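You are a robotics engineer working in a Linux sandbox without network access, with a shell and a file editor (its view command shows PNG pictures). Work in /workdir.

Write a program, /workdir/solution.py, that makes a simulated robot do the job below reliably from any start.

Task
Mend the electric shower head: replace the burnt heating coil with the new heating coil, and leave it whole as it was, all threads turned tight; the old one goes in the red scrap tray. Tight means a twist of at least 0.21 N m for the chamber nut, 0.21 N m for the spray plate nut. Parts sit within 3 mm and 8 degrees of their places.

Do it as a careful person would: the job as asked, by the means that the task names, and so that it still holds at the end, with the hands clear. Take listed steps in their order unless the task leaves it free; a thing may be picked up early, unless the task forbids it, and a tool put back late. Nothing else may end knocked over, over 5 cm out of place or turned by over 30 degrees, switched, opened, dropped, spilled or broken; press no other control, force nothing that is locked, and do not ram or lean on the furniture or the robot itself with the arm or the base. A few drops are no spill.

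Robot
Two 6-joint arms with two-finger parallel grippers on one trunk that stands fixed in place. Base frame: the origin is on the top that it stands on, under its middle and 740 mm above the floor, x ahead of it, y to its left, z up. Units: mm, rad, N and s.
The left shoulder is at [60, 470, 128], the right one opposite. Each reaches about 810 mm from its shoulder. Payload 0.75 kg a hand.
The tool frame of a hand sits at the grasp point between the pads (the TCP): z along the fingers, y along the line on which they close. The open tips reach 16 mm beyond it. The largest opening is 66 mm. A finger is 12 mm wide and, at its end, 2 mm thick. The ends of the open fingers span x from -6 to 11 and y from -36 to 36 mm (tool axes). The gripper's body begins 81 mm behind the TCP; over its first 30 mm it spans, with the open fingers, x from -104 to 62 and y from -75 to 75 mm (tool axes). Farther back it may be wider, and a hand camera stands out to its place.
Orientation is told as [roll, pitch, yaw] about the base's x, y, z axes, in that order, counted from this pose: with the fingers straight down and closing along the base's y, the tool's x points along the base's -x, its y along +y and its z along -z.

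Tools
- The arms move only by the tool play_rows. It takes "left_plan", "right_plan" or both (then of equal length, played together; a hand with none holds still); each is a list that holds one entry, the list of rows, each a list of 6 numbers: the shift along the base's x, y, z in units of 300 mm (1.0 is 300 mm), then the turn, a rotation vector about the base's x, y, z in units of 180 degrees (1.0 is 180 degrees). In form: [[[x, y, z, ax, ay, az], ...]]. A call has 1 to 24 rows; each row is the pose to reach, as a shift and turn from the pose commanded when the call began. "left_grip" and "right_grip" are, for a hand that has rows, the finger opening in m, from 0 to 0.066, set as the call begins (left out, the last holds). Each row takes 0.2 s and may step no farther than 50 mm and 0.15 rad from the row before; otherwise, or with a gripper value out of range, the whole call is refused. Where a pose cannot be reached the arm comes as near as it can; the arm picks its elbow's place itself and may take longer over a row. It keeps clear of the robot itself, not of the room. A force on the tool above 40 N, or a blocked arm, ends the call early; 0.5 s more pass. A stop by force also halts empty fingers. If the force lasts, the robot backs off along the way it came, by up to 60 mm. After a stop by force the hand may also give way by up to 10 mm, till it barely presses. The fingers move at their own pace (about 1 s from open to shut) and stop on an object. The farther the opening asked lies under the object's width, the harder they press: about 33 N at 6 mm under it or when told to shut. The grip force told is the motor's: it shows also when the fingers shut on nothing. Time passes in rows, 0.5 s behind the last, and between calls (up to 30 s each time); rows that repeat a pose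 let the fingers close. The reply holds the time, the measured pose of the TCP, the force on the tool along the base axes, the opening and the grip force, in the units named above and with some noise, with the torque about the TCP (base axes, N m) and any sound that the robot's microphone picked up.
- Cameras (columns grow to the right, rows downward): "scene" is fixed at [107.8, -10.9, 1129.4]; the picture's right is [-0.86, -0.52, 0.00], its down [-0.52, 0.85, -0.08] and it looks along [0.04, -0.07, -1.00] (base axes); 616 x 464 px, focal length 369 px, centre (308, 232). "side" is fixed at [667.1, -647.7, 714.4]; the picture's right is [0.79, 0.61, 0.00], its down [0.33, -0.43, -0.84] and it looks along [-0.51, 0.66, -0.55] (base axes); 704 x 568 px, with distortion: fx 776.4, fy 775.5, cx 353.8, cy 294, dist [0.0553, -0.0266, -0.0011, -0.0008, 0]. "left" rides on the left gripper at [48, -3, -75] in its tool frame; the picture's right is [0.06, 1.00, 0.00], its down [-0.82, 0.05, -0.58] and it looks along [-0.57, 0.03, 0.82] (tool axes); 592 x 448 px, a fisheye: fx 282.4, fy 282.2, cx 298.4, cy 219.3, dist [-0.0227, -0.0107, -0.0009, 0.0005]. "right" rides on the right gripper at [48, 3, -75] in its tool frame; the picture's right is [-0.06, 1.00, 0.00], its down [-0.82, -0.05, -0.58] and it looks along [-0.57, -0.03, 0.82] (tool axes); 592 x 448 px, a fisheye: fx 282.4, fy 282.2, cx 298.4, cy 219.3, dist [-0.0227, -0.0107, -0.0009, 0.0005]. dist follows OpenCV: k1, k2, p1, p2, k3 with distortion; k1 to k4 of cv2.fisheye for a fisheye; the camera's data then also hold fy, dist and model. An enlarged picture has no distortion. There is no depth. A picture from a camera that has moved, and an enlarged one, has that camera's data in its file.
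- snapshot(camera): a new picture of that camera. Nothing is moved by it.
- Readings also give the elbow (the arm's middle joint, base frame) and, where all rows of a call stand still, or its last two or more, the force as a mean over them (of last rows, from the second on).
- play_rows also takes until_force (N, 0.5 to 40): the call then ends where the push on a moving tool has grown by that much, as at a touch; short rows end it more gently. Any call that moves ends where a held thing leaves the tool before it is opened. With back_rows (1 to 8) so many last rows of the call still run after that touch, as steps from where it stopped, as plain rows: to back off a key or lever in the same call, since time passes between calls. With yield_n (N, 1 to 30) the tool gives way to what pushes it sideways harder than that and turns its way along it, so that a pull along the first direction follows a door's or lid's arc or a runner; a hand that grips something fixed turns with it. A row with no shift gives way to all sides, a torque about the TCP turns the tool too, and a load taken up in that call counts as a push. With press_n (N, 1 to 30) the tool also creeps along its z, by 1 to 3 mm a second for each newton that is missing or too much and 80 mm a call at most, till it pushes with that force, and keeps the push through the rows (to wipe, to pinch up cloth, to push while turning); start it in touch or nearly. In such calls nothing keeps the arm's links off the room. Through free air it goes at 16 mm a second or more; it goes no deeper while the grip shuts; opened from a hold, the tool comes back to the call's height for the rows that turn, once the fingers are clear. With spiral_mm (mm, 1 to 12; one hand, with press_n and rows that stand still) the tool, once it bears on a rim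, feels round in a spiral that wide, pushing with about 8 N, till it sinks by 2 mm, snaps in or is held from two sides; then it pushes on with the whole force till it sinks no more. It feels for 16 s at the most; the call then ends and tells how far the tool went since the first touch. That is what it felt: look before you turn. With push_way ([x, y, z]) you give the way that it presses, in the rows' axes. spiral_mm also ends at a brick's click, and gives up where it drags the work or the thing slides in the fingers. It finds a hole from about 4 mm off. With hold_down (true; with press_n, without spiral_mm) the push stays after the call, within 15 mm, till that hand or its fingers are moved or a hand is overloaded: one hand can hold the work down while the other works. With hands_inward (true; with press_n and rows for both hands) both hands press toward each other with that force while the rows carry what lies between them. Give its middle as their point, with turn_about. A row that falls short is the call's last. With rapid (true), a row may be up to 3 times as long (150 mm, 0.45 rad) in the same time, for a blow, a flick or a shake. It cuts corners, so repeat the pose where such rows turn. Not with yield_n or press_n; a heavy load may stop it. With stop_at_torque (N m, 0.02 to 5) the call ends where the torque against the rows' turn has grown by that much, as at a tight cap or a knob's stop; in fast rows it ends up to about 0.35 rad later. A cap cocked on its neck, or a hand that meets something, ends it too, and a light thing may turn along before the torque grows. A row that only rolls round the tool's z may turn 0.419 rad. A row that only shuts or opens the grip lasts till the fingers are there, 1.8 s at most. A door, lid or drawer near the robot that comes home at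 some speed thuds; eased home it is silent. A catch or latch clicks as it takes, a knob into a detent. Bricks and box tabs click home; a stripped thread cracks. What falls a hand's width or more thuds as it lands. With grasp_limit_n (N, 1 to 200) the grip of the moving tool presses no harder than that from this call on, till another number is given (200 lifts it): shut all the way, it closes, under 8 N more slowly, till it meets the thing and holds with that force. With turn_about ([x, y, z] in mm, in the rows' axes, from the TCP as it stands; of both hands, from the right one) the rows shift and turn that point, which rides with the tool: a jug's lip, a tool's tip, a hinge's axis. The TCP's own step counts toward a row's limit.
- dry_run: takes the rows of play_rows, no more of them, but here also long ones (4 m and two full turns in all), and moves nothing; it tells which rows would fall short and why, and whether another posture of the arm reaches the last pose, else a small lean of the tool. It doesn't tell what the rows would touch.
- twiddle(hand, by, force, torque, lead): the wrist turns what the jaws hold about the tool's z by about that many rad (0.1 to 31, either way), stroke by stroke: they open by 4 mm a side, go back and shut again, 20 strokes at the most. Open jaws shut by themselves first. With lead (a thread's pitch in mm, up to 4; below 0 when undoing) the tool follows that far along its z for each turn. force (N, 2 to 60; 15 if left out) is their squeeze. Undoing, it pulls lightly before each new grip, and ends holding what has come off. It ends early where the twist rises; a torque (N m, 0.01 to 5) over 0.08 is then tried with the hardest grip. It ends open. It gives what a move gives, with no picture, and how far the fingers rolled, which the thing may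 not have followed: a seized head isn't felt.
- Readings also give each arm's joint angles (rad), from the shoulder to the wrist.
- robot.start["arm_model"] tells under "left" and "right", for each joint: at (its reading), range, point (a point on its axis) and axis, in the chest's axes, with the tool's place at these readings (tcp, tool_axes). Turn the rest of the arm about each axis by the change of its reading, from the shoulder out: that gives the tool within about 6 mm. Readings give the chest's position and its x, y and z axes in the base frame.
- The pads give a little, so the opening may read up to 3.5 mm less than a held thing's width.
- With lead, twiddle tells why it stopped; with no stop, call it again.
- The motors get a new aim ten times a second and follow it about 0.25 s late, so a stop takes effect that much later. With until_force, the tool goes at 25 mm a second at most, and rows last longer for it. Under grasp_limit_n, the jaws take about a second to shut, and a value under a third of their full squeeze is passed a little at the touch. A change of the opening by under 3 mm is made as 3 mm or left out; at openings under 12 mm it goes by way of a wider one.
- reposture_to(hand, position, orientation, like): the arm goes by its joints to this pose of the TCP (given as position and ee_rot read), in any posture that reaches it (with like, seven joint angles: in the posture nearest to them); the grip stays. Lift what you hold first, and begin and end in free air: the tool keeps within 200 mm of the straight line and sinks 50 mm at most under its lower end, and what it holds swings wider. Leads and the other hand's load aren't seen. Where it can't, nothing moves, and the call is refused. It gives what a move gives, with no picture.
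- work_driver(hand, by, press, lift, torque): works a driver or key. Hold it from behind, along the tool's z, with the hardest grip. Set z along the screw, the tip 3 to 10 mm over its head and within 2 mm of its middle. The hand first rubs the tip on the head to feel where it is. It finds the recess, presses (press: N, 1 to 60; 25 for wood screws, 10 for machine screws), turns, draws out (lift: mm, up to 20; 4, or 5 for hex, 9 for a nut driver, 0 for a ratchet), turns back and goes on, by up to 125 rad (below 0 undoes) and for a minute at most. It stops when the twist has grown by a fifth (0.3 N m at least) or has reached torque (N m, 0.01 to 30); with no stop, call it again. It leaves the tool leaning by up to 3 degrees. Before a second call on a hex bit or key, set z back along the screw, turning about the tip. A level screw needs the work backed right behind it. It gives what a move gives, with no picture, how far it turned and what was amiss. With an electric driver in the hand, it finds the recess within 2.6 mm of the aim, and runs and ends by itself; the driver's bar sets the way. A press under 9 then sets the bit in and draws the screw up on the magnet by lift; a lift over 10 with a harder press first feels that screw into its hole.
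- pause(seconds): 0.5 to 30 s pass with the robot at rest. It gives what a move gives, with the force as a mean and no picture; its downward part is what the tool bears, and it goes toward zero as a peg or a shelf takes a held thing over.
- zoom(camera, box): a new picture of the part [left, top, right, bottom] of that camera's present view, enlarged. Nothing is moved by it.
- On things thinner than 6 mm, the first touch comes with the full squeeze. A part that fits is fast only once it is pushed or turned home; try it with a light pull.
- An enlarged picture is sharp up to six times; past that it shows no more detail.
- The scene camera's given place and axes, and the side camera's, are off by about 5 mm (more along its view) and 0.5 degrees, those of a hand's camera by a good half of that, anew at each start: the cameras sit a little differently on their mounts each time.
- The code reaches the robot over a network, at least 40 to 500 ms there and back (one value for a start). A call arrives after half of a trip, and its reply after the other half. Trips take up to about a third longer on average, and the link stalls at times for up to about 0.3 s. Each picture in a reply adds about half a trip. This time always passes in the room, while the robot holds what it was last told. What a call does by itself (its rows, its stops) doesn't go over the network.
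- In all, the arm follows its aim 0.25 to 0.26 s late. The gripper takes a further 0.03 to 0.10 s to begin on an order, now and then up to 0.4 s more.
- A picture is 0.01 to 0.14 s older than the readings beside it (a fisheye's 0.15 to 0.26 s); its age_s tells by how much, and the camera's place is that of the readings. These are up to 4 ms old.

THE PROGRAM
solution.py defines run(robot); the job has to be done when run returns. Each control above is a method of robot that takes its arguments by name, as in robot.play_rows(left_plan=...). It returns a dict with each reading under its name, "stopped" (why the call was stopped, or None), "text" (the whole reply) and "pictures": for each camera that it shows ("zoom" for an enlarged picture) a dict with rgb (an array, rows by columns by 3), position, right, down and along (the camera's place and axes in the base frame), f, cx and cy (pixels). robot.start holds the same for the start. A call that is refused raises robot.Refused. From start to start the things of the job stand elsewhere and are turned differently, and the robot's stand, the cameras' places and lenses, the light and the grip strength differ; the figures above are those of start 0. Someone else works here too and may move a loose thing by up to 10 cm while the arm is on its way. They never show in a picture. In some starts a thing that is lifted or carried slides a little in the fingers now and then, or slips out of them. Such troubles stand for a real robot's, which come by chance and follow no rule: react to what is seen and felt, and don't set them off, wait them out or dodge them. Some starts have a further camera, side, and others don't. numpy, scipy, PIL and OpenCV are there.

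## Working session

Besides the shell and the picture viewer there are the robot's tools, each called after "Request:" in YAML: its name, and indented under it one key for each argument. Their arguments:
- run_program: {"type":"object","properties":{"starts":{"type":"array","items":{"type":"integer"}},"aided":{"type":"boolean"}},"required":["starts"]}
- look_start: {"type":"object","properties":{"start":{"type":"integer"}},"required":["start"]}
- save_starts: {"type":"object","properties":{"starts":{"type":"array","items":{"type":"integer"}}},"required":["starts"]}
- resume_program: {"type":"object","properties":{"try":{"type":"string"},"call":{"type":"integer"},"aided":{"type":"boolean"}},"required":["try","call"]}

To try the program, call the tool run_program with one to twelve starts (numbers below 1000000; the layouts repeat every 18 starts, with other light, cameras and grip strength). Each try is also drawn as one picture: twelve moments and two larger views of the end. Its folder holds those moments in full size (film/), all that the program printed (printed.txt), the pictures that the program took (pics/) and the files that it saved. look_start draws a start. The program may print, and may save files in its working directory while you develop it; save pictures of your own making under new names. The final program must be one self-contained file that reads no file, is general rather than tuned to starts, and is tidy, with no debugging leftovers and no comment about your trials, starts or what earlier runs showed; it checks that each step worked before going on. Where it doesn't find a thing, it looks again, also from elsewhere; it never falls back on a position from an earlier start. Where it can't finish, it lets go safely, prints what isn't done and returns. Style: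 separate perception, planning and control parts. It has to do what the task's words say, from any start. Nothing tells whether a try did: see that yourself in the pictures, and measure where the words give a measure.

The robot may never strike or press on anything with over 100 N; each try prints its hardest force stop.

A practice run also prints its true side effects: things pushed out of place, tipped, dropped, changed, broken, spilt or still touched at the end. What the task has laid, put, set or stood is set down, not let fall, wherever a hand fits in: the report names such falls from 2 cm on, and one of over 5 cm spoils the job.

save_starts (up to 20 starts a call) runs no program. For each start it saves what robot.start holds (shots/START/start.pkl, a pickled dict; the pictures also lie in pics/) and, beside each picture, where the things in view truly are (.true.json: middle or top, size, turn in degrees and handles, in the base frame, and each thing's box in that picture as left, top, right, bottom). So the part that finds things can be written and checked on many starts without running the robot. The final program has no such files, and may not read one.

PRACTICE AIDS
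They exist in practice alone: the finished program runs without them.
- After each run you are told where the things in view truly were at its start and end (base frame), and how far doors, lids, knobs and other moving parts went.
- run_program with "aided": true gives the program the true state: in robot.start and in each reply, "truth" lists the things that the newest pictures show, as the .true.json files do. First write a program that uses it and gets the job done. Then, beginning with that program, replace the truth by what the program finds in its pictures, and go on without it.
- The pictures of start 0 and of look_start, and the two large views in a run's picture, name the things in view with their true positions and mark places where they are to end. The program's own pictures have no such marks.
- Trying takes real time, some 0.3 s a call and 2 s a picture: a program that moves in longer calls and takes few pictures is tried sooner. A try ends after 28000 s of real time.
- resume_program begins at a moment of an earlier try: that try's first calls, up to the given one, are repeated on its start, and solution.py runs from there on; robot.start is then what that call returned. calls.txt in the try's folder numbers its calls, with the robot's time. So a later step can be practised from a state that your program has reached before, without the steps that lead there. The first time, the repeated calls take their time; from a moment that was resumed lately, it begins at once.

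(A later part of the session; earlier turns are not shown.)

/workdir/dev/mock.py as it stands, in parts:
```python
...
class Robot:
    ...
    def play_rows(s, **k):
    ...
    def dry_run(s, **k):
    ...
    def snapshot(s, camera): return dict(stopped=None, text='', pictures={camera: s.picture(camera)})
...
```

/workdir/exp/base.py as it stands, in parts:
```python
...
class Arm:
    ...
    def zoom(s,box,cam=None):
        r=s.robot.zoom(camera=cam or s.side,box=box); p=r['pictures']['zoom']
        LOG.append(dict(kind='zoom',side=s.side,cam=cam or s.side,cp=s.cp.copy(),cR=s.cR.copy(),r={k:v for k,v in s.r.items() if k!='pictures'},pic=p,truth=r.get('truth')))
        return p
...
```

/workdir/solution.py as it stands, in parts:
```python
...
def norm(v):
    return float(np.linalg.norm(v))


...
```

```bash
cd /workdir; cat dev/mock.py; sed -n 1,12p runs/033_start46/calls.txt | cut -c1-250; sed -n 190,351p runs/033_start46/calls.txt | cut -c1-170
```

```text
"""mock.py start [fault ...]: a crude kinematic stand-in for the robot, with perception from the true state."""
import sys, os, glob, json, pickle, numpy as np
S = int(sys.argv[1]); FAULTS = sys.argv[2:]
os.makedirs(f'/tmp/mock/{S}', exist_ok=True); os.chdir(f'/tmp/mock/{S}')
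for f in glob.glob('state_*'): os.remove(f)
for _f in sorted(glob.glob('/workdir/src/*.py')): exec(compile(open(_f).read(), _f, 'exec'))
rng = np.random.default_rng(S)
START = pickle.load(open(f'/workdir/shots/{S}/start.pkl', 'rb')); TR = {}
for f in glob.glob(f'/workdir/shots/{S}/pics/*.true.json'):
    d = json.load(open(f))
    for t in (d if isinstance(d, list) else d.get('things', d.get('truth', []))): TR[t['name']] = t
t = TR['shower head body']; b = np.radians(t['yaw'] + 90)
class W:
    head = upright(np.array(t['centre']) - 23 * heading(b), 0, b); home = head
    on = {p: p.top for p in (*COVERS, OLD_COIL)}  # top heights on the stud
    off = {}; held = {}; fast = True; tight = {}
    tray = upright(TR['red scrap tray']['centre'], 0, np.radians(TR['red scrap tray']['yaw'] + 90 * (TR['red scrap tray']['size'][1] > TR['red scrap tray']['size'][0])))
t = TR['new heating coil']; ax = turn(heading(np.radians(t['yaw'])) * np.radians(t['tilt'])) @ UP
W.off[NEW_COIL] = Pose(np.array(t['centre']) + 20 * ax, turn_onto(UP, ax))
def pose_of(part):
    if part is BODY: return W.head * upright([0, 0], 52)
    if part in W.on: return W.head * upright([0, 0], W.on[part])
    if part in W.off: return W.off[part]
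    for a in R.arms.values():
        if a.part is part: return a.pose * a.rel
def box(x, y, z, n=(3, 3, 3)): return np.stack(np.meshgrid(*[np.linspace(*r, k) for r, k in zip((x, y, z), n)]), -1).reshape(-1, 3)
HAND = np.vstack([box((-30, 30), (-75, 75), (-111, -81), (3, 9, 2)), box((-112, -61), (-25, 25), (-135, -96)), box((36, 60), (-14, 14), (-87, -63)), box((-40, 40), (-35, 35), (-200, -111), (3, 3, 4))])
class MArm:
    def __init__(s, side):
        s.side = side; s.k = Kinematics(START['arm_model'][side], np.array(START['chest position'])); s.q = s.k.zero.copy(); s.aim = s.q - Arm.SLACK.mean(0)
        s.width = s.order = 66.0; s.part = None; s.grips = None; s.twist = 0; s.mount = s.k.home.inverse() * View(START['pictures'][side]).pose; s.pose = s.k.forward(s.q); s.pulls = 0
    def points(s):
        _, P, _ = s.k.chain(s.q)
        return s.pose.apply(HAND), np.vstack([np.linspace(P[1], P[2], 8), np.linspace(P[2], P[4], 8)])
class Refused(Exception): pass
GAPS = {}
def note(what, gap):
    if gap < GAPS.get(what, (1e9,))[0]: GAPS[what] = (round(float(gap)), REC.n, REC.task)
def cyl(points, c, r, top): return np.maximum(radii(points - c) - r, points[:, 2] - top).min()
def clearances(a):
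    hand, links = a.points(); oh, ol = R.arms['left' if a.side == 'right' else 'right'].points()
    tips = a.pose.apply(box((-6, 6), (-a.width / 2 - 3, a.width / 2 + 3), (-60, 14), (2, 2, 4)))
    if REC.n % 1: return
    note('hand-pole', cyl(hand, np.zeros(3), 22, 1200)); note('hand-table', hand[:, 2].min()); note('tips-table', tips[:, 2].min())
    note('hand-hand', cKDTree(oh).query(np.vstack([hand, tips]))[0].min()); note('hand-links', cKDTree(ol).query(hand)[0].min() - 35)
    note('hand-head', min(cyl(hand, W.head.p, 60, W.on.get(PLATE, W.on.get(BOWL, 52))), cyl(hand, W.head.p, 15, 130)))
    for p, x in W.off.items():
        note('hand-parked', cyl(hand, x.p, p.radius, x.p[2]))
        if radii(a.pose.p - x.p) > 30: note('tips-parked', cyl(tips, x.p, p.radius, x.p[2]))
        if isinstance(a.part, Part): note('load-parked', max(radii(pose_of(a.part).p - x.p) - p.radius - a.part.radius, pose_of(a.part).p[2] - a.part.height - x.p[2]))
        if a.grips == 'head': note('head-parked', radii(W.head.p - x.p) - 60 - p.radius); note('pipe-parked', radii(W.head.apply([106, 0, 0]) - x.p) - 13 - p.radius)
    if a.grips == 'head':
        for l in (0, 80, 106): note('carried-pole', radii(W.head.apply([l, 0, 0])) - (60 if l == 0 else 13) - 35)
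    if radii(a.pose.p - W.head.p) > 75 and a.grips != 'pipe': note('tips-head', cyl(tips, W.head.p, 60, W.on.get(PLATE, W.on.get(BOWL, 52))))
    note('q5', abs(a.q[4]) if a.pose.p[2] < 100 else 9); note('q6 margin*100', 100 * (3.05 - abs(a.q[5])))
class Robot:
    Refused = Refused; start = START
    def __init__(s): s.arms = {x: MArm(x) for x in ('left', 'right')}; s.t = 0; s.n = 0
    def reply(s, **k):
        r = dict(stopped=None, text='', time_s=s.t, pictures={}); s.t += 0.8; s.n += 1
        for x, a in s.arms.items():
            M = a.pose.R @ FINGERS_DOWN
            r.update({x + '_position': a.pose.p.round(1).tolist(), x + '_ee_rot': np.round([np.arctan2(M[2, 1], M[2, 2]), -np.arcsin(M[2, 0]), np.arctan2(M[1, 0], M[0, 0])], 3).tolist(), x + '_force': [0, 0, 0],
                      x + '_joint angles': np.insert(a.q * a.k.signs, 2, 0).round(3).tolist(), x + '_width': a.width, x + '_ft_torque': (a.twist * a.pose.axis).tolist()})
        return {**r, **k}
    def release(s, a):
        if a.grips == 'head': W.head = upright(W.head.p, 0, W.head.yaw)
        if a.part:
            p, x = a.part, pose_of(a.part); a.part = None
            if radii(x.p - W.head.p) < 5 and x.p[2] - p.mouth < STUD_TIP: W.on[p] = p.top + p.thread + (p is NEW_COIL); say('  (mock) on the stud', p.name, 'falls %.0f' % (x.p[2] - W.on[p]))
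            else:
                ax = UP if x.tilt < 0.6 else unit(at_height(x.axis, 0)); mid = x.apply([0, 0, -p.height / 2]); floor = 4 * (radii(mid - W.tray.p) < 50)
                z = floor + (p.height / 2 if ax is UP else p.radius); W.off[p] = Pose(at_height(mid, z) + ax * p.height / 2, turn_onto(UP, ax)); say('  (mock) on the table', p.name, 'falls %.0f tilt %.0f' % (mid[2] - z, np.degrees(x.tilt)))
        a.grips = None
    def close(s, a):
        if a.grips or a.part: return
        p, a.width = a.pose.p, 0.0
        if norm(p - W.head.apply([96, 0, 36])) < 10: a.grips, a.width = 'pipe', 24
        elif radii(p - W.head.p) < 10 and a.pose.axis[2] > -0.5 and abs(p[2] - 117) < 8: a.grips, a.width = 'stud', 5
        elif radii(p - W.head.p) < 8 and PLATE_NUT not in W.on and abs(p[2] - max([104.5, *W.on.values()]) - 17.5) < 3 and not any(o.grips == 'pipe' for o in s.arms.values()): a.grips, a.width, a.rel = 'head', 5, a.pose.inverse() * W.head
        elif radii(p - W.head.p) < 8 and W.on.get(PLATE_NUT, 0) and not any(o.grips == 'pipe' for o in s.arms.values()): a.grips, a.width, a.rel = 'head', 27, a.pose.inverse() * W.head
        else:
            for part in sorted([*W.on, *W.off], key=lambda part: -pose_of(part).p[2]):
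                x = pose_of(part); local = x.inverse().apply(p)
                if radii(local) < 7 and -25 < local[2] < 14:
                    a.width = part.width - 1
                    if part in W.on and (part.thread and W.on[part] <= part.top + part.thread or part in (OLD_COIL, NEW_COIL) and W.fast): a.grips = part; a.z0 = a.k.forward(a.aim).p[2]
                    else: s.pick(a, part)
                    break
    def pick(s, a, part):
        a.rel = a.pose.inverse() * pose_of(part); a.part, a.grips = part, None; W.on.pop(part, None); W.off.pop(part, None)
    def go(s, a, aim, opts):
        before, q0 = a.pose, a.q; a.aim = aim; a.q = np.clip(a.q, aim + Arm.SLACK[0], aim + Arm.SLACK[1]); a.pose = a.k.forward(a.q); a.twist = 0.05 * np.sign(a.q[5] - q0[5]) if abs(a.q[5] - q0[5]) > 0.003 else a.twist; out = {}
        if a.grips == 'head': W.head = a.pose * a.rel
        if isinstance(a.grips, Part) and a.grips.thread:
            n = a.grips; z = W.on[n] + (a.q[5] - q0[5]) / 2 / np.pi; W.on[n] = min(max(z, n.top), n.top + n.thread)
            if z < n.top - 0.001:
                W.tight[n] = min(W.tight.get(n, 0) + 0.05, 0.5); a.twist = -0.05 - W.tight[n]
                if 'stop_at_torque' in opts: out['stopped'] = 'the torque grew'
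            if a.pose.p[2] > n.top + n.thread + n.hold + 6 and W.on[n] >= n.top + n.thread - 0.01: s.pick(a, n); a.rel = a.pose.inverse() * upright(W.head.p, a.pose.p[2] - n.hold)
        if a.grips is OLD_COIL and a.k.forward(aim).p[2] > a.z0 + 12: W.fast = False; out['heard'] = 'pop'
        if abs(a.width - 19) < 1 and NEW_COIL in W.on and not W.fast and a.k.forward(aim).p[2] < 65: W.fast = True; W.on[NEW_COIL] = 65; out['heard'] = 'snap'
        clearances(a)
        return out
    def play_rows(s, **k):
        out = {}
        for x, a in s.arms.items():
            if x + '_plan' not in k: continue
            rows = k[x + '_plan'][0]; origin = last = a.k.forward(a.aim)
            assert 1 <= len(rows) <= 24; json.dumps(k)
            if x + '_grip' in k:
                a.order = k[x + '_grip'] * 1000
                if a.order < 1: s.close(a)
                else: s.release(a); a.width = a.order
            for i, r in enumerate(rows):
                P = Pose(origin.p + 300 * np.array(r[:3]), turn(np.pi * np.array(r[3:])) @ origin.R); v = turn_vector(P.R @ last.R.T)
                assert norm(P.p - last.p) <= 50 and (norm(v) <= 0.15 or norm(v) <= 0.419 and angle_between(P.axis, last.axis) < 1e-3 and norm(P.p - last.p) < 1), ('row too long', norm(P.p - last.p), norm(v))
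                q = a.k.inverse(P, a.aim); last = P
                if not a.k.allows(q, -0.0): say('  (mock) OUT OF REACH', P.p, q); out['text'] = 'out of reach'; break
                if np.abs(q - a.aim).max() > 0.45: say('  (mock) JOINT JUMP', q - a.aim)
                out.update(s.go(a, q, k)); s.t += 0.2
                for f in FAULTS:
                    kind, _, n = f.partition('@')
                    if int(n) <= REC.n and i == len(rows) // 2:
                        if kind == 'stop': out['stopped'] = 'force'
                        elif kind == 'slip' and a.part: s.release(a); a.width = 0; out['stopped'] = 'the held thing has left'
                        elif kind == 'move' and W.off:
                            p = list(W.off)[rng.integers(len(W.off))]; W.off[p] = W.off[p].shifted(80 * heading(rng.uniform(-3, 3)))
                        elif kind == 'head': W.head = W.head.shifted(70 * heading(rng.uniform(-1, 1)))
                        else: continue
                        FAULTS.remove(f); say('  (mock) FAULT', f)
                if out.get('stopped'): a.aim = a.q; break
        return s.reply(**out)
    def dry_run(s, **k):
        for x, a in s.arms.items():
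            if x + '_plan' not in k: continue
            origin = a.k.forward(a.aim); assert len(k[x + '_plan'][0]) <= 24
            for r in k[x + '_plan'][0]:
                P = Pose(origin.p + 300 * np.array(r[:3]), turn(np.pi * np.array(r[3:])) @ origin.R); H = P.apply(HAND)
                if norm(r[3:]) > 0.9: say('  (mock) LONG TURN', norm(r[3:]))
                if cyl(H, np.zeros(3), 22, 1200) < 0 or cyl(H, a.k.points[1], 85, 150) < 0: return dict(stopped=None, text='would fall short')
        return dict(stopped=None, text='every row is in reach')
    def reposture_to(s, hand, position, orientation, like):
        a = s.arms[hand]; r, p, y = orientation
        s.go(a, a.k.inverse(Pose(position, turn([0, 0, y]) @ turn([0, p, 0]) @ turn([r, 0, 0]) @ FINGERS_DOWN), a.k.angles(like)), {}); s.t += 1
        return s.reply()
    def picture(s, camera):
        p = dict(START['pictures'][camera])
        if camera != 'scene': c = s.arms[camera].pose * s.arms[camera].mount; p.update(position=c.p, right=c.R[:, 0], down=c.R[:, 1], along=c.R[:, 2])
        return p
    def snapshot(s, camera): return dict(stopped=None, text='', pictures={camera: s.picture(camera)})
    def zoom(s, camera, box):
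        assert 0 <= box[0] < box[2] <= 592 and 0 <= box[1] < box[3] <= 448, box
        p = s.picture(camera); p['model'] = 'fisheye'; k = min(6, 512 / max(box[2] - box[0], box[3] - box[1]))
        p.update(f=p['f'] * k, fy=p['fy'] * k, cx=(p['cx'] - box[0]) * k, cy=(p['cy'] - box[1]) * k, rgb=np.zeros((int((box[3] - box[1]) * k), int((box[2] - box[0]) * k), 3), np.uint8))
        return dict(stopped=None, text='', pictures={'zoom': p})
_vi = View.__init__
def _init(s, picture): _vi(s, picture); s.true = s.pose
View.__init__ = _init
def believed(view, x): return view.pose * view.true.inverse() * x
def sees(view, p): return bool(view.shows(view.project(believed(view, Pose(p)).p)))
def covered(part): return part in W.on and any(W.on.get(p) for p in {CHAMBER_NUT: [BOWL], CHAMBER: [BOWL], BOWL: [PLATE]}.get(part, [CHAMBER] * (part in (OLD_COIL, NEW_COIL)))) or part is BODY and BOWL in W.on
def find_part(view, part, guess, reach, rise=0.0, tilt=0.005):
    x = pose_of(part)
    if covered(part) or not sees(view, x.p): return None
    x = believed(view, x)
    if radii(view.levelled(x.p, guess.p[2]) - guess.p) > reach + 1 or abs(x.p[2] - guess.p[2]) > rise + 8 or x.tilt > 0.3: return None
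    return x.shifted(rng.normal(0, 0.2, 3))
def match_holes(view, holes, guess, reach):
    x = find_part(view, PLATE, guess, reach)
    if x: x = pose_of(PLATE); return x, holes.points, view.project(believed(view, x).apply(holes.points))
def find_tip(view, guess): return view.levelled(believed(view, upright(W.head.p, STUD_TIP)).p, STUD_TIP) if PLATE_NUT not in W.on else None
def find_heads(view, *a): return [W.head.p + rng.normal(0, 4, 3) * [1, 1, 0]] * sees(view, W.head.p)
def find_pipe(views, stud): return W.head.yaw if sees(views[0], W.head.apply([100, 0, 30])) else None
def find_tray(view, *a): return W.tray if all(sees(view, p) for p in W.tray.apply(circle(70, 25, 8))) else None
def find_places(view, part, *a): return [at_height(W.off[part].apply([0, 0, -20]), 20)] if part in W.off and sees(view, W.off[part].p) else []
def fit_coil(views, middle): return W.off[NEW_COIL] if NEW_COIL in W.off and radii(W.off[NEW_COIL].apply([0, 0, -20]) - middle) < 30 else None
_bare = bare_table
def bare_table(view, points, step):
    if view.pose.p[2] > 900:
        return _bare(view, points, step) & (radii(points - W.head.p) > 70)
    return (np.abs(points[..., 0] - 115) < 175) & (np.abs(points[..., 1]) < 390) & (radii(points - W.head.p) > 70) & (radii(points - W.tray.p) > 85) & (radii(points - np.array(TR.get('spare coil board', TR['new heating coil'])['centre'])) > 75) & view.shows(view.project(points))
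exec(compile(open('/workdir/dev/dev.py').read(), '/workdir/dev/dev.py', 'exec'))
exec(os.environ.get('SET', ''))
R = Robot(); run(R)
print(S, 'calls', REC.n, 't %.0f' % R.t, 'home miss %.0f' % radii(W.head.p - W.home.p), 'on', len(W.on), 'off', [p.name for p in W.off], 'tight', list(W.tight.values()))
print('   ', {k: v[:2] for k, v in GAPS.items() if v[0] < 15 and k not in ('q5',)})
1 0.8 s reposture_to
2 3.1 s play_rows
3 3.9 s reposture_to
4 7.6 s play_rows
5 7.7 s snapshot
6 8.2 s snapshot
7 13.9 s play_rows
8 15.7 s play_rows
9 15.8 s snapshot
10 17.9 s play_rows
11 20.1 s play_rows
12 20.3 s snapshot
190 388.6 s play_rows
191 390.1 s play_rows
192 391.1 s play_rows
193 393.7 s play_rows
194 397.9 s play_rows
195 402.5 s play_rows
196 407.4 s play_rows
197 412.0 s play_rows
198 413.7 s play_rows
199 418.3 s play_rows
200 423.4 s play_rows
201 425.0 s play_rows
202 426.7 s play_rows
203 431.5 s play_rows
204 436.2 s play_rows
205 437.8 s play_rows
206 439.4 s play_rows
207 444.1 s play_rows
208 449.1 s play_rows
209 450.8 s play_rows
210 455.6 s play_rows
211 460.3 s play_rows
212 465.1 s play_rows
213 468.4 s play_rows
214 470.0 s play_rows
215 471.7 s play_rows
216 473.1 s play_rows
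217 474.1 s play_rows
218 476.9 s play_rows
219 478.5 s play_rows
220 480.6 s play_rows
221 481.4 s reposture_to
222 486.9 s play_rows
223 489.0 s play_rows
224 490.2 s play_rows
225 491.6 s play_rows
226 496.5 s play_rows
227 501.8 s play_rows
228 507.3 s play_rows
229 509.3 s play_rows
230 509.5 s zoom
231 509.8 s snapshot
232 513.1 s play_rows
233 518.0 s play_rows
234 520.2 s play_rows
235 522.6 s play_rows
236 524.0 s play_rows
237 525.1 s play_rows
238 530.6 s play_rows
239 531.8 s play_rows
240 533.7 s play_rows
241 533.8 s zoom
242 537.0 s play_rows
243 537.1 s zoom
244 540.9 s play_rows
245 542.6 s play_rows
246 544.2 s play_rows
247 545.6 s play_rows
248 546.7 s play_rows
249 549.3 s play_rows
250 552.0 s play_rows
251 553.6 s play_rows
252 556.1 s play_rows
253 556.9 s reposture_to
254 562.4 s play_rows
255 564.4 s play_rows
256 565.7 s play_rows
257 567.1 s play_rows
258 572.0 s play_rows
259 577.2 s play_rows
260 582.8 s play_rows
261 584.8 s play_rows
262 584.9 s zoom
263 585.3 s snapshot
264 588.6 s play_rows
265 593.5 s play_rows
266 595.7 s play_rows
267 597.9 s play_rows
268 599.4 s play_rows
269 600.4 s play_rows
270 605.9 s play_rows
271 607.1 s play_rows
272 609.0 s play_rows
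273 609.1 s zoom
274 612.4 s play_rows
275 612.5 s zoom
276 616.1 s play_rows
277 617.8 s play_rows
278 619.4 s play_rows
279 621.0 s play_rows
280 622.3 s play_rows
281 623.3 s play_rows
282 626.0 s play_rows
283 630.0 s play_rows
284 635.5 s play_rows
285 640.4 s play_rows
286 645.6 s play_rows
287 650.2 s play_rows
288 655.3 s play_rows
289 657.0 s play_rows
290 658.6 s play_rows
291 663.3 s play_rows
292 668.3 s play_rows
293 670.0 s play_rows
294 671.6 s play_rows
295 676.5 s play_rows
296 682.0 s play_rows
297 683.7 s play_rows
298 688.5 s play_rows
299 693.6 s play_rows
300 698.4 s play_rows
301 701.6 s play_rows
302 703.3 s play_rows
303 704.9 s play_rows
304 706.6 s play_rows
305 708.2 s play_rows
306 709.9 s play_rows
307 711.3 s play_rows
308 712.4 s play_rows
309 714.8 s play_rows
310 714.9 s snapshot
311 717.2 s play_rows
312 719.2 s play_rows
313 720.7 s play_rows
314 721.5 s reposture_to
315 727.1 s play_rows
316 729.2 s play_rows
317 730.6 s play_rows
318 732.1 s play_rows
319 737.0 s play_rows
320 742.3 s play_rows
321 747.8 s play_rows
322 749.8 s play_rows
323 749.9 s zoom
324 750.3 s snapshot
325 753.6 s play_rows
326 758.5 s play_rows
327 760.9 s play_rows
328 763.3 s play_rows
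329 764.8 s play_rows
330 765.8 s play_rows
331 771.3 s play_rows
332 772.5 s play_rows
333 774.4 s play_rows
334 774.5 s zoom
335 777.7 s play_rows
336 777.9 s zoom
337 781.7 s play_rows
338 783.3 s play_rows
339 784.8 s play_rows
340 785.8 s play_rows
341 788.4 s play_rows
342 791.0 s play_rows
343 792.6 s play_rows
344 795.1 s play_rows
345 795.9 s reposture_to
346 801.4 s play_rows
347 803.7 s play_rows
348 804.9 s play_rows
349 806.4 s play_rows
350 811.1 s play_rows
351 816.4 s play_rows
```

```bash
cd /workdir; cat > exp/e30.py <<'EOF'
import numpy as np, cv2
def rot(v): return cv2.Rodrigues(np.array(v,float))[0]
def vec(R): return cv2.Rodrigues(R)[0].ravel()
D=np.diag([-1.,1,-1])
def axes(r,s):
    a,b,c=r[s+'_ee_rot']; return rot([0,0,c])@rot([0,b,0])@rot([a,0,0])@D
def brief(r):
    print('   ', {k:r.get(k) for k in ('stopped','left_position','left_ee_rot','left_width','left_force','left_joint angles','right_position','right_ee_rot','right_joint angles','right_width','heard')}, flush=True)
def run(robot):
    r=robot.start
    print(r['text'][:1500]); brief(r)
    print([(t['name'],t['centre'],t['foot_top_z'],t['tilt']) for t in r.get('truth') or []])
    z=-axes(r,'left')[:,2]
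    def row(angle, shift=(0,0,0)): return [*map(float,np.array(shift)/300), *map(float,vec(rot(z*angle))/np.pi)]
    print('DRY', robot.dry_run(left_plan=[[row(0.4*k) for k in range(1,14)]])['text'][:700], flush=True)
    try:
        r=robot.play_rows(left_plan=[[row(0)]*4+[row(0.4*k) for k in range(1,14)]], left_grip=0.0)
    except robot.Refused as e:
        print('refused', e)
        r=robot.play_rows(left_plan=[[row(0.14*k) for k in range(1,25)]], left_grip=0.0)
    print('STROKE', r['text'][:900]); brief(r)
    s=robot.snapshot(camera='left')
    print([(t['name'],t['centre'],t['foot_top_z'],t['tilt']) for t in s.get('truth') or []])
    r=robot.play_rows(left_plan=[[row(0)]*6], left_grip=0.044); brief(r)
    z=-axes(r,'left')[:,2]
    q6=r['left_joint angles'][6]
    R=axes(r,'left')
    # roll to where the housing is well away from the holder
    toward=np.array(r['right_position'])-np.array(r['left_position']); toward[2]=0; toward/=np.linalg.norm(toward)
    housing=-R[:,0]; now=np.arctan2(np.cross(toward,housing)[2], toward@housing)
    print('housing stands', now, 'from the holder; q6', q6)
    goal=-1.1 if now<0.3 else 1.1
    n=int(abs(goal-now)/0.14)+1
    r=robot.play_rows(left_plan=[[row((goal-now)*k/n) for k in range(1,n+1)][:24]]); brief(r)
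    z=-axes(r,'left')[:,2]; way=-np.sign(goal)
    def clear(shift):
        t=robot.dry_run(left_plan=[[row(0,shift)]+[row(way*0.1*k,shift) for k in range(1,24)]])['text']
        return 'fall short' not in t, t
    def margin(name,d):
        lo,hi,last=-8.,24.,''
        for _ in range(5):
            m=(lo+hi)/2; ok,t=clear(d*m)
            if ok: lo=m
            else: hi=m; last=t
        print('MARGIN',name,lo,hi,last[:400],flush=True)
    margin('toward',toward); margin('down',np.array([0,0,-1.]))
    r=robot.play_rows(right_plan=[[row(0)]*6], right_grip=0.05)
    r=robot.play_rows(right_plan=[[row(0,toward*6)]*6]); brief(r)
    margin('toward, holder 6 out',toward); margin('down, holder 6 out',np.array([0,0,-1.]))
    hinge=np.cross([0,0,1.],toward)
    r=robot.play_rows(right_plan=[[[0,0,0,*map(float,hinge*np.radians(3)/np.pi)]]*6]); brief(r)
    margin('toward, holder pitched 3',toward); margin('down, holder pitched 3',np.array([0,0,-1.]))
EOF
cp exp/e30.py solution.py
```

```text
(no output)
```

Request:
resume_program:
  try: "033_start46"
  call: 249
  aided: true

```text
start 46: the program crashed; ended at 549 s after 0 calls; force stops 0; side effects: shower body is still touched; shower nut is still touched; picture: runs/034_start46/film.png
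truly, at the start (base frame, mm): shower head body middle [176.0, 40.0, 64.0], turned -64.0 degrees; spreader bowl middle [155.0, 30.0, 74.0], turned -64.0 degrees; spray plate middle [155.0, 30.0, 103.0], turned -64.0 degrees; new heating coil middle [41.0, -314.0, 29.0], turned 28.0 degrees; spray plate nut middle [155.0, 30.0, 123.0], turned -64.0 degrees; scrap tray top [215.0, -277.0, 4.0], turned -86.0 degrees; red scrap tray middle [215.0, -277.0, 13.0], turned -86.0 degrees; spare coil board middle [41.0, -261.0, 5.0], turned -101.0 degrees; shower head leaflet middle [414.0, 60.0, 133.0], turned -93.0 degrees
truly, at the end (base frame, mm): shower head body middle [148.0, -6.0, 64.0], turned 171.0 degrees; heating chamber middle [151.0, 17.0, 47.0], turned 171.0 degrees; spreader bowl middle [175.0, 319.0, 28.0], turned -161.0 degrees; spray plate middle [201.0, 192.0, 13.0], turned -173.0 degrees; new heating coil middle [41.0, -314.0, 29.0], turned 28.0 degrees; chamber nut middle [151.0, 17.0, 83.0], turned -92.0 degrees; spray plate nut middle [103.0, 240.0, 7.0], turned 155.0 degrees; scrap tray top [215.0, -277.0, 4.0], turned -86.0 degrees; spare coil board middle [41.0, -261.0, 5.0], turned -101.0 degrees; red scrap tray middle [215.0, -277.0, 13.0], turned -86.0 degrees; shower head leaflet middle [414.0, 60.0, 133.0], turned -93.0 degrees
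time_s: 549.3
left_position: [161.5, 24.3, 93.2]
left_ee_rot: [-0.021, -0.044, 2.569]
left_force: [2.6, -7.1, 1.1]
left_ft_torque: [0.16, 0.04, -0.25]
left_width: 30.0
left_gripper_force: 32.9
left_joint angles: [1.34, 0.428, 0.0, 1.428, 0.016, 1.333, -2.379]
left_elbow: [100.8, 296.0, 376.1]
right_position: [116.0, -67.9, 53.2]
right_ee_rot: [0.021, -1.135, 1.412]
right_force: [1.0, 1.1, 1.0]
right_ft_torque: [0.0, 0.05, 0.13]
right_width: 26.3
right_gripper_force: 33.2
right_joint angles: [1.431, 0.168, 0.0, 2.576, -0.005, -0.737, 0.01]
right_elbow: [74.9, -362.0, 414.0]
left joints allow a turn about the tool's z of: [0.698, -5.411]
chest position: [-0.0, 0.0, 127.9]
chest axes: [[1.0, 0.0, 0.0], [0.0, 1.0, 0.0], [0.0, 0.0, 1.0]]
    {'stopped': None, 'left_position': [161.5, 24.3, 93.2], 'left_ee_rot': [-0.021, -0.044, 2.569], 'left_width': 30.0, 'left_force': [2.6, -7.1, 1.1], 'left_joint angles': [1.34, 0.428, 0.0, 1.428, 0.016, 1.333, -2.379], 'right_position': [116.0, -67.9, 53.2], 'right_ee_rot': [0.021, -1.135, 1.412], 'right_joint angles': [1.431, 0.168, 0.0, 2.576, -0.005, -0.737, 0.01], 'right_width': 26.3, 'heard': None}
Traceback (most recent call last):
  File "solution.py", line 12, in run
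    print([(t['name'],t['centre'],t['foot_top_z'],t['tilt']) for t in r.get('truth') or []])
                      ~^^^^^^^^^^
KeyError: 'centre'
```

```bash
cd /workdir; sed -i "s/print(\[(t\['name'\],t\['centre'\],t\['foot_top_z'\],t\['tilt'\]) for t in \(.\)\.get('truth') or \[\]\])/print([t for t in \1.get('truth') or [] if 'chamber nut' in t['name']])/" exp/e30.py; grep -n "truth" exp/e30.py; cp exp/e30.py solution.py
```

```text
12:    print([t for t in r.get('truth') or [] if 'chamber nut' in t['name']])
23:    print([t for t in s.get('truth') or [] if 'chamber nut' in t['name']])
```

Request:
resume_program:
  try: "033_start46"
  call: 249
  aided: true

```text
start 46: the program ran to its end; ended at 567 s after 38 calls; force stops 0; side effects: none; picture: runs/035_start46/film.png
truly, at the start (base frame, mm): shower head body middle [176.0, 40.0, 64.0], turned -64.0 degrees; spreader bowl middle [155.0, 30.0, 74.0], turned -64.0 degrees; spray plate middle [155.0, 30.0, 103.0], turned -64.0 degrees; new heating coil middle [41.0, -314.0, 29.0], turned 28.0 degrees; spray plate nut middle [155.0, 30.0, 123.0], turned -64.0 degrees; scrap tray top [215.0, -277.0, 4.0], turned -86.0 degrees; red scrap tray middle [215.0, -277.0, 13.0], turned -86.0 degrees; spare coil board middle [41.0, -261.0, 5.0], turned -101.0 degrees; shower head leaflet middle [414.0, 60.0, 133.0], turned -93.0 degrees
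truly, at the end (base frame, mm): shower head body middle [144.0, -6.0, 64.0], turned 172.0 degrees; heating chamber middle [147.0, 17.0, 47.0], turned 171.0 degrees; spreader bowl middle [175.0, 319.0, 28.0], turned -161.0 degrees; spray plate middle [201.0, 192.0, 13.0], turned -173.0 degrees; new heating coil middle [41.0, -314.0, 29.0], turned 28.0 degrees; chamber nut middle [148.0, 17.0, 83.0], turned -126.0 degrees; spray plate nut middle [103.0, 240.0, 7.0], turned 155.0 degrees; scrap tray top [215.0, -277.0, 4.0], turned -86.0 degrees; spare coil board middle [41.0, -261.0, 5.0], turned -101.0 degrees; red scrap tray middle [215.0, -277.0, 13.0], turned -86.0 degrees; shower head leaflet middle [414.0, 60.0, 133.0], turned -93.0 degrees
 the tool; the commanded pose is now the measured one', 'left_position': [173.6, 31.7, 95.3], 'left_ee_rot': [-0.046, 0.045, -2.089], 'left_width': 0.0, 'left_force': [-1.0, 2.8, -1.0], 'left_joint angles': [1.318, 0.422, 0.0, 1.428, 0.0, 1.356, -0.771], 'right_position': [112.7, -70.6, 49.0], 'right_ee_rot': [0.033, -1.119, 1.407], 'right_joint angles': [1.438, 0.169, 0.0, 2.581, -0.007, -0.728, 0.017], 'right_width': 26.3, 'heard': None}
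[{'name': 'chamber nut', 'centre': [147.0, 10.0, 86.0], 'size': [32.0, 30.0, 12.0], 'yaw': -129.0, 'tilt': 5, 'foot_top_z': [79.0, 94.0]}]
    {'stopped': None, 'left_position': [174.1, 32.1, 95.4], 'left_ee_rot': [-0.047, 0.047, -2.093], 'left_width': 44.5, 'left_force': [-0.5, 3.0, -1.4], 'left_joint angles': [1.316, 0.422, 0.0, 1.426, 0.0, 1.36, -0.777], 'right_position': [112.7, -70.5, 49.1], 'right_ee_rot': [0.03, -1.119, 1.41], 'right_joint angles': [1.438, 0.169, 0.0, 2.581, -0.007, -0.728, 0.017], 'right_width': 26.3, 'heard': None}
housing stands 0.017068380638490317 from the holder; q6 -0.777
    {'stopped': None, 'left_position': [173.7, 32.9, 96.5], 'left_ee_rot': [-0.063, -0.042, 3.084], 'left_width': 44.5, 'left_force': [-2.0, 7.4, -1.1], 'left_joint angles': [1.309, 0.424, 0.0, 1.422, 0.019, 1.37, -1.899], 'right_position': [112.7, -70.5, 49.1], 'right_ee_rot': [0.023, -1.119, 1.419], 'right_joint angles': [1.438, 0.169, 0.0, 2.581, -0.007, -0.728, 0.012], 'right_width': 26.3, 'heard': None}
MARGIN toward 23.0 24.0 
MARGIN down 23.0 24.0 
    {'stopped': None, 'left_position': [173.7, 32.2, 97.3], 'left_ee_rot': [-0.065, -0.042, 3.073], 'left_width': 44.5, 'left_force': [-1.2, 6.1, -1.3], 'left_joint angles': [1.309, 0.426, 0.0, 1.417, 0.019, 1.374, -1.908], 'right_position': [110.7, -75.1, 46.2], 'right_ee_rot': [0.029, -1.114, 1.408], 'right_joint angles': [1.445, 0.169, 0.0, 2.597, 0.003, -0.738, 0.012], 'right_width': 50.3, 'heard': None}
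MARGIN toward, holder 6 out 23.0 24.0 
MARGIN down, holder 6 out 23.0 24.0 
    {'stopped': None, 'left_position': [173.6, 32.0, 97.3], 'left_ee_rot': [-0.063, -0.042, 3.073], 'left_width': 44.5, 'left_force': [-0.7, 4.9, -0.1], 'left_joint angles': [1.309, 0.426, 0.0, 1.415, 0.019, 1.374, -1.908], 'right_position': [110.4, -73.6, 52.3], 'right_ee_rot': [-0.014, -1.173, 1.447], 'right_joint angles': [1.456, 0.185, 0.0, 2.611, 0.031, -0.827, -0.019], 'right_width': 50.3, 'heard': None}
MARGIN toward, holder pitched 3 23.0 24.0 
MARGIN down, holder pitched 3 23.0 24.0
```

```bash
cd /workdir; cut -c1-600 runs/035_start46/printed.txt | sed -n 18,60p; ls runs/035_start46/pics
```

```text
left joints allow a turn about the tool's z of: [0.698, -5.411]
chest position: [-0.0, 0.0, 127.9]
chest axes: [[1.0, 0.0, 0.0], [0.0, 1.0, 0.0], [0.0, 0.0, 1.0]]
    {'stopped': None, 'left_position': [161.5, 24.3, 93.2], 'left_ee_rot': [-0.021, -0.044, 2.569], 'left_width': 30.0, 'left_force': [2.6, -7.1, 1.1], 'left_joint angles': [1.34, 0.428, 0.0, 1.428, 0.016, 1.333, -2.379], 'right_position': [116.0, -67.9, 53.2], 'right_ee_rot': [0.021, -1.135, 1.412], 'right_joint angles': [1.431, 0.168, 0.0, 2.576, -0.005, -0.737, 0.01], 'right_width': 26.3, 'heard': None}
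[{'name': 'chamber nut', 'centre': [151.0, 17.0, 83.0], 'size': [32.0, 30.0, 12.0], 'yaw': -92.0, 'tilt': 0, 'foot_top_z': [78.0, 89.0]}]
DRY left hand would fall short: row 8, 9, 10, 11, 12, 13 (row 8: joint 6 at its end (1 is at the shoulder); short by 2.0 mm and 2.356 rad; another posture of the arm reaches the last pose)
STROKE time_s: 552.2
left_position: [173.6, 31.7, 95.3]
left_ee_rot: [-0.046, 0.045, -2.089]
left_force: [-1.0, 2.8, -1.0]
left_ft_torque: [-0.17, 0.06, 0.02]
left_width: 0.0
left_gripper_force: 23.7
left_joint angles: [1.318, 0.422, 0.0, 1.428, 0.0, 1.356, -0.771]
left_elbow: [104.0, 297.9, 377.0]
right_position: [112.7, -70.6, 49.0]
right_ee_rot: [0.033, -1.119, 1.407]
right_force: [-0.1, -1.7, -0.5]
right_ft_torque: [-0.16, 0.06, -0.03]
right_width: 26.3
right_gripper_force: 33.3
right_joint angles: [1.438, 0.169, 0.0, 2.581, -0.007, -0.728, 0.017]
right_elbow: [74.9, -362.0, 414.0]
left joints allow a turn about the tool's z of: [2.269, -3.84]
chest position: [-0.0, 0.0, 127.9]
chest axes: [[1.0, 0.0, 0.0], [0.0, 1.0, 0.0], [0.0, 0.0, 1.0]]
stopped in row 9 (left hand): the held thing left the tool; the commanded pose is now the measured one
    {'stopped': 'stopped in row 9 (left hand): the held thing left the tool; the commanded pose is now the measured one', 'left_position': [173.6, 31.7, 95.3], 'left_ee_rot': [-0.046, 0.045, -2.089], 'left_width': 0.0, 'left_force': [-1.0, 2.8, -1.0], 'left_joint angles': [1.318, 0.422, 0.0, 1.428, 0.0, 1.356, -0.771], 'right_position': [112.7, -70.6, 49.0], 'right_ee_rot': [0.033, -1.119, 1.407], 'right_joint angles': [1.438, 0.169, 0.0, 2.581, -0.007, -0.728, 0.017], 'right_width': 26.3, 'heard': None}
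[{'name': 'chamber nut', 'centre': [147.0, 10.0, 86.0], 'size': [32.0, 30.0, 12.0], 'yaw': -129.0, 'tilt': 5, 'foot_top_z': [79.0, 94.0]}]
    {'stopped': None, 'left_position': [174.1, 32.1, 95.4], 'left_ee_rot': [-0.047, 0.047, -2.093], 'left_width': 44.5, 'left_force': [-0.5, 3.0, -1.4], 'left_joint angles': [1.316, 0.422, 0.0, 1.426, 0.0, 1.36, -0.777], 'right_position': [112.7, -70.5, 49.1], 'right_ee_rot': [0.03, -1.119, 1.41], 'right_joint angles': [1.438, 0.169, 0.0, 2.581, -0.007, -0.728, 0.017], 'right_width': 26.3, 'heard': None}
housing stands 0.017068380638490317 from the holder; q6 -0.777
    {'stopped': None, 'left_position': [173.7, 32.9, 96.5], 'left_ee_rot': [-0.063, -0.042, 3.084], 'left_width': 44.5, 'left_force': [-2.0, 7.4, -1.1], 'left_joint angles': [1.309, 0.424, 0.0, 1.422, 0.019, 1.37, -1.899], 'right_position': [112.7, -70.5, 49.1], 'right_ee_rot': [0.023, -1.119, 1.419], 'right_joint angles': [1.438, 0.169, 0.0, 2.581, -0.007, -0.728, 0.012], 'right_width': 26.3, 'heard': None}
MARGIN toward 23.0 24.0 
MARGIN down 23.0 24.0 
    {'stopped': None, 'left_position': [173.7, 32.2, 97.3], 'left_ee_rot': [-0.065, -0.042, 3.073], 'left_width': 44.5, 'left_force': [-1.2, 6.1, -1.3], 'left_joint angles': [1.309, 0.426, 0.0, 1.417, 0.019, 1.374, -1.908], 'right_position': [110.7, -75.1, 46.2], 'right_ee_rot': [0.029, -1.114, 1.408], 'right_joint angles': [1.445, 0.169, 0.0, 2.597, 0.003, -0.738, 0.012], 'right_width': 50.3, 'heard': None}
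MARGIN toward, holder 6 out 23.0 24.0 
MARGIN down, holder 6 out 23.0 24.0 
    {'stopped': None, 'left_position': [173.6, 32.0, 97.3], 'left_ee_rot': [-0.063, -0.042, 3.073], 'left_width': 44.5, 'left_force': [-0.7, 4.9, -0.1], 'left_joint angles': [1.309, 0.426, 0.0, 1.415, 0.019, 1.374, -1.908], 'right_position': [110.4, -73.6, 52.3], 'right_ee_rot': [-0.014, -1.173, 1.447], 'right_joint angles': [1.456, 0.185, 0.0, 2.611, 0.031, -0.827, -0.019], 'right_width': 50.3, 'heard': None}
MARGIN toward, holder pitched 3 23.0 24.0 
MARGIN down, holder pitched 3 23.0 24.0 
298_left.json
298_left.png
```

```bash
cd /workdir; ls -la runs/035_start46 runs/035_start46/film runs/034_start46/film; cat runs/035_start46/calls.txt | tail -40 | head -8
```

```text
runs/034_start46/film:
total 3316
drwxr-xr-x 2 agent agent   4096 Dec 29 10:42 .
drwxr-xr-x 3 agent agent   4096 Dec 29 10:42 ..
-rw-r--r-- 1 agent agent 306786 Jan  1  1970 00_0s.png
-rw-r--r-- 1 agent agent 273541 Jan  1  1970 01_26s.png
-rw-r--r-- 1 agent agent 273822 Jan  1  1970 02_51s.png
-rw-r--r-- 1 agent agent 275349 Jan  1  1970 03_79s.png
-rw-r--r-- 1 agent agent 271614 Jan  1  1970 04_106s.png
-rw-r--r-- 1 agent agent 267623 Jan  1  1970 05_136s.png
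-rw-r--r-- 1 agent agent 275263 Jan  1  1970 06_184s.png
-rw-r--r-- 1 agent agent 274772 Jan  1  1970 07_230s.png
-rw-r--r-- 1 agent agent 270687 Jan  1  1970 08_293s.png
-rw-r--r-- 1 agent agent 276789 Jan  1  1970 09_364s.png
-rw-r--r-- 1 agent agent 275332 Jan  1  1970 10_456s.png
-rw-r--r-- 1 agent agent 318797 Jan  1  1970 11_549s.png

runs/035_start46:
total 952
drwxr-xr-x  4 agent agent   4096 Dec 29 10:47 .
drwxr-xr-x 96 agent agent   4096 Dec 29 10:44 ..
-rw-r--r--  1 agent agent   5968 Jan  1  1970 calls.txt
drwxr-xr-x  2 agent agent   4096 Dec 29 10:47 film
-rw-r--r--  1 agent agent 936884 Jan  1  1970 film.png
drwxr-xr-x  2 agent agent   4096 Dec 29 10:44 pics
-rw-r--r--  1 agent agent   4904 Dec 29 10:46 printed.txt
-rw-r--r--  1 agent agent   2868 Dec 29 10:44 solution.py

runs/035_start46/film:
total 3800
drwxr-xr-x 2 agent agent   4096 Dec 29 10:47 .
drwxr-xr-x 4 agent agent   4096 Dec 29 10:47 ..
-rw-r--r-- 1 agent agent 319530 Jan  1  1970 00_547s.png
-rw-r--r-- 1 agent agent 319530 Jan  1  1970 01_547s.png
-rw-r--r-- 1 agent agent 319530 Jan  1  1970 02_547s.png
-rw-r--r-- 1 agent agent 319530 Jan  1  1970 03_547s.png
-rw-r--r-- 1 agent agent 319530 Jan  1  1970 04_547s.png
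-rw-r--r-- 1 agent agent 319530 Jan  1  1970 05_547s.png
-rw-r--r-- 1 agent agent 320112 Jan  1  1970 06_567s.png
-rw-r--r-- 1 agent agent 320112 Jan  1  1970 07_567s.png
-rw-r--r-- 1 agent agent 320112 Jan  1  1970 08_567s.png
-rw-r--r-- 1 agent agent 320112 Jan  1  1970 09_567s.png
-rw-r--r-- 1 agent agent 320112 Jan  1  1970 10_567s.png
-rw-r--r-- 1 agent agent 320112 Jan  1  1970 11_567s.png
248 546.7 s play_rows
249 549.3 s play_rows
250 549.5 s dry_run
251 552.2 s play_rows
252 552.3 s snapshot
253 554.8 s play_rows
254 557.1 s play_rows
255 557.2 s dry_run
```

View /workdir/runs/035_start46/film.png

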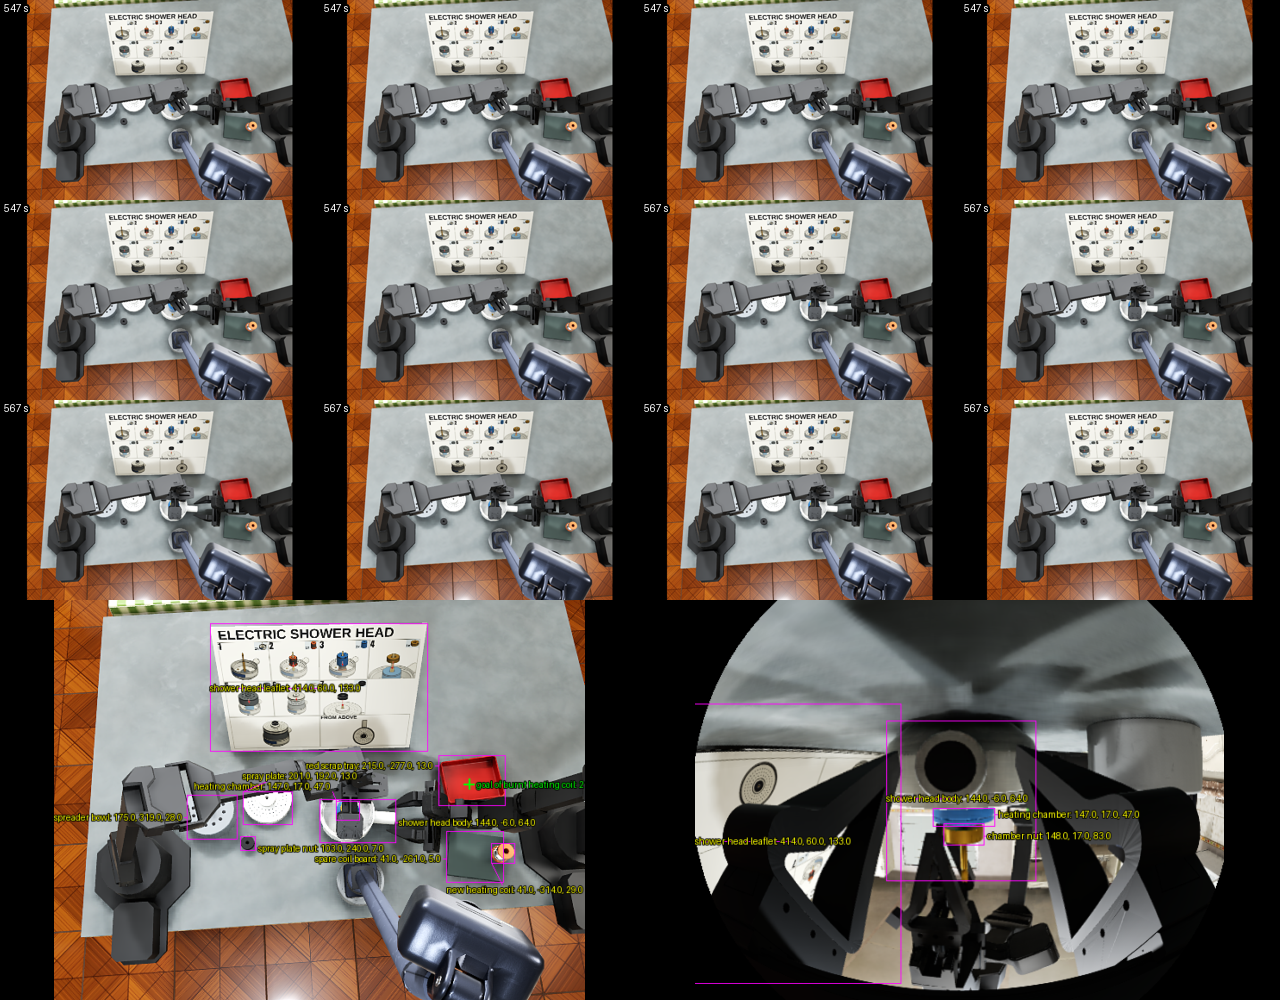

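```bash
cd /workdir; cat > exp/e31.py <<'EOF'
import numpy as np, cv2
np.set_printoptions(suppress=True, precision=1)
def rot(v): return cv2.Rodrigues(np.array(v,float))[0]
def vec(R): return cv2.Rodrigues(R)[0].ravel()
D=np.diag([-1.,1,-1])
def axes(r,s):
    a,b,c=r[s+'_ee_rot']; return rot([0,0,c])@rot([0,b,0])@rot([a,0,0])@D
def run(robot):
    r=robot.start
    L0,R0=np.array(r['left_position']),np.array(r['right_position'])
    out=-axes(r,'right')[:,2]; out[2]=0; out/=np.linalg.norm(out); side=np.cross([0,0,1.],out); B=np.array([out,side,[0,0,1]])
    def show(tag,r):
        print(tag,'L',B@(r['left_position']-L0),B@np.array(r['left_force']),'R',B@(r['right_position']-R0),B@np.array(r['right_force']),'pitch %.1f'%np.degrees(np.arccos(-axes(r,'right')[2,2])),r['stopped'] or '',flush=True)
    z=-axes(r,'left')[:,2]
    def row(angle=0, shift=(0,0,0)): return [*map(float,np.array(shift)/300), *map(float,vec(rot(z*angle))/np.pi)]
    show('start',r)
    r=robot.play_rows(left_plan=[[row()]*6],right_plan=[[row()]*6], left_grip=0.044, right_grip=0.05); show('open',r)
    r=robot.play_rows(right_plan=[[row(0,out*k*7) for k in (1,2,3,4,4,4)]]); show('out',r)
    housing=-axes(r,'left')[:,0]; now=np.arctan2(np.cross(out,housing)[2], out@housing)
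    n=int(abs(now)/0.14)+1
    r=robot.play_rows(left_plan=[[row(-now*k/n) for k in range(1,n+1)]+[row(-now)]*4]); show('aligned',r)
    for dz in (0,-8,16):
        r=robot.play_rows(right_plan=[[row(0,[0,0,dz])]*5]); show('dz %d'%dz,r)
        L1=np.array(r['left_position']); gone=0
        for k in range(12):
            step=12 if k==0 else 3.5
            r=robot.play_rows(right_plan=[[row(0,-out*step)]*4]); gone+=step; show('  in %d'%gone,r)
            if np.linalg.norm(r['left_position']-L1)>0.8 or r['stopped'] or (B@(r['right_position']-R0))[0]<-12: break
        robot.zoom(camera='scene',box=[250,190,420,320])
        r=robot.play_rows(right_plan=[[row(0,out*gone*k/4) for k in (1,2,3,4,4,4)]]); show('out',r)
EOF
cp exp/e31.py solution.py
```

```text
(no output)
```

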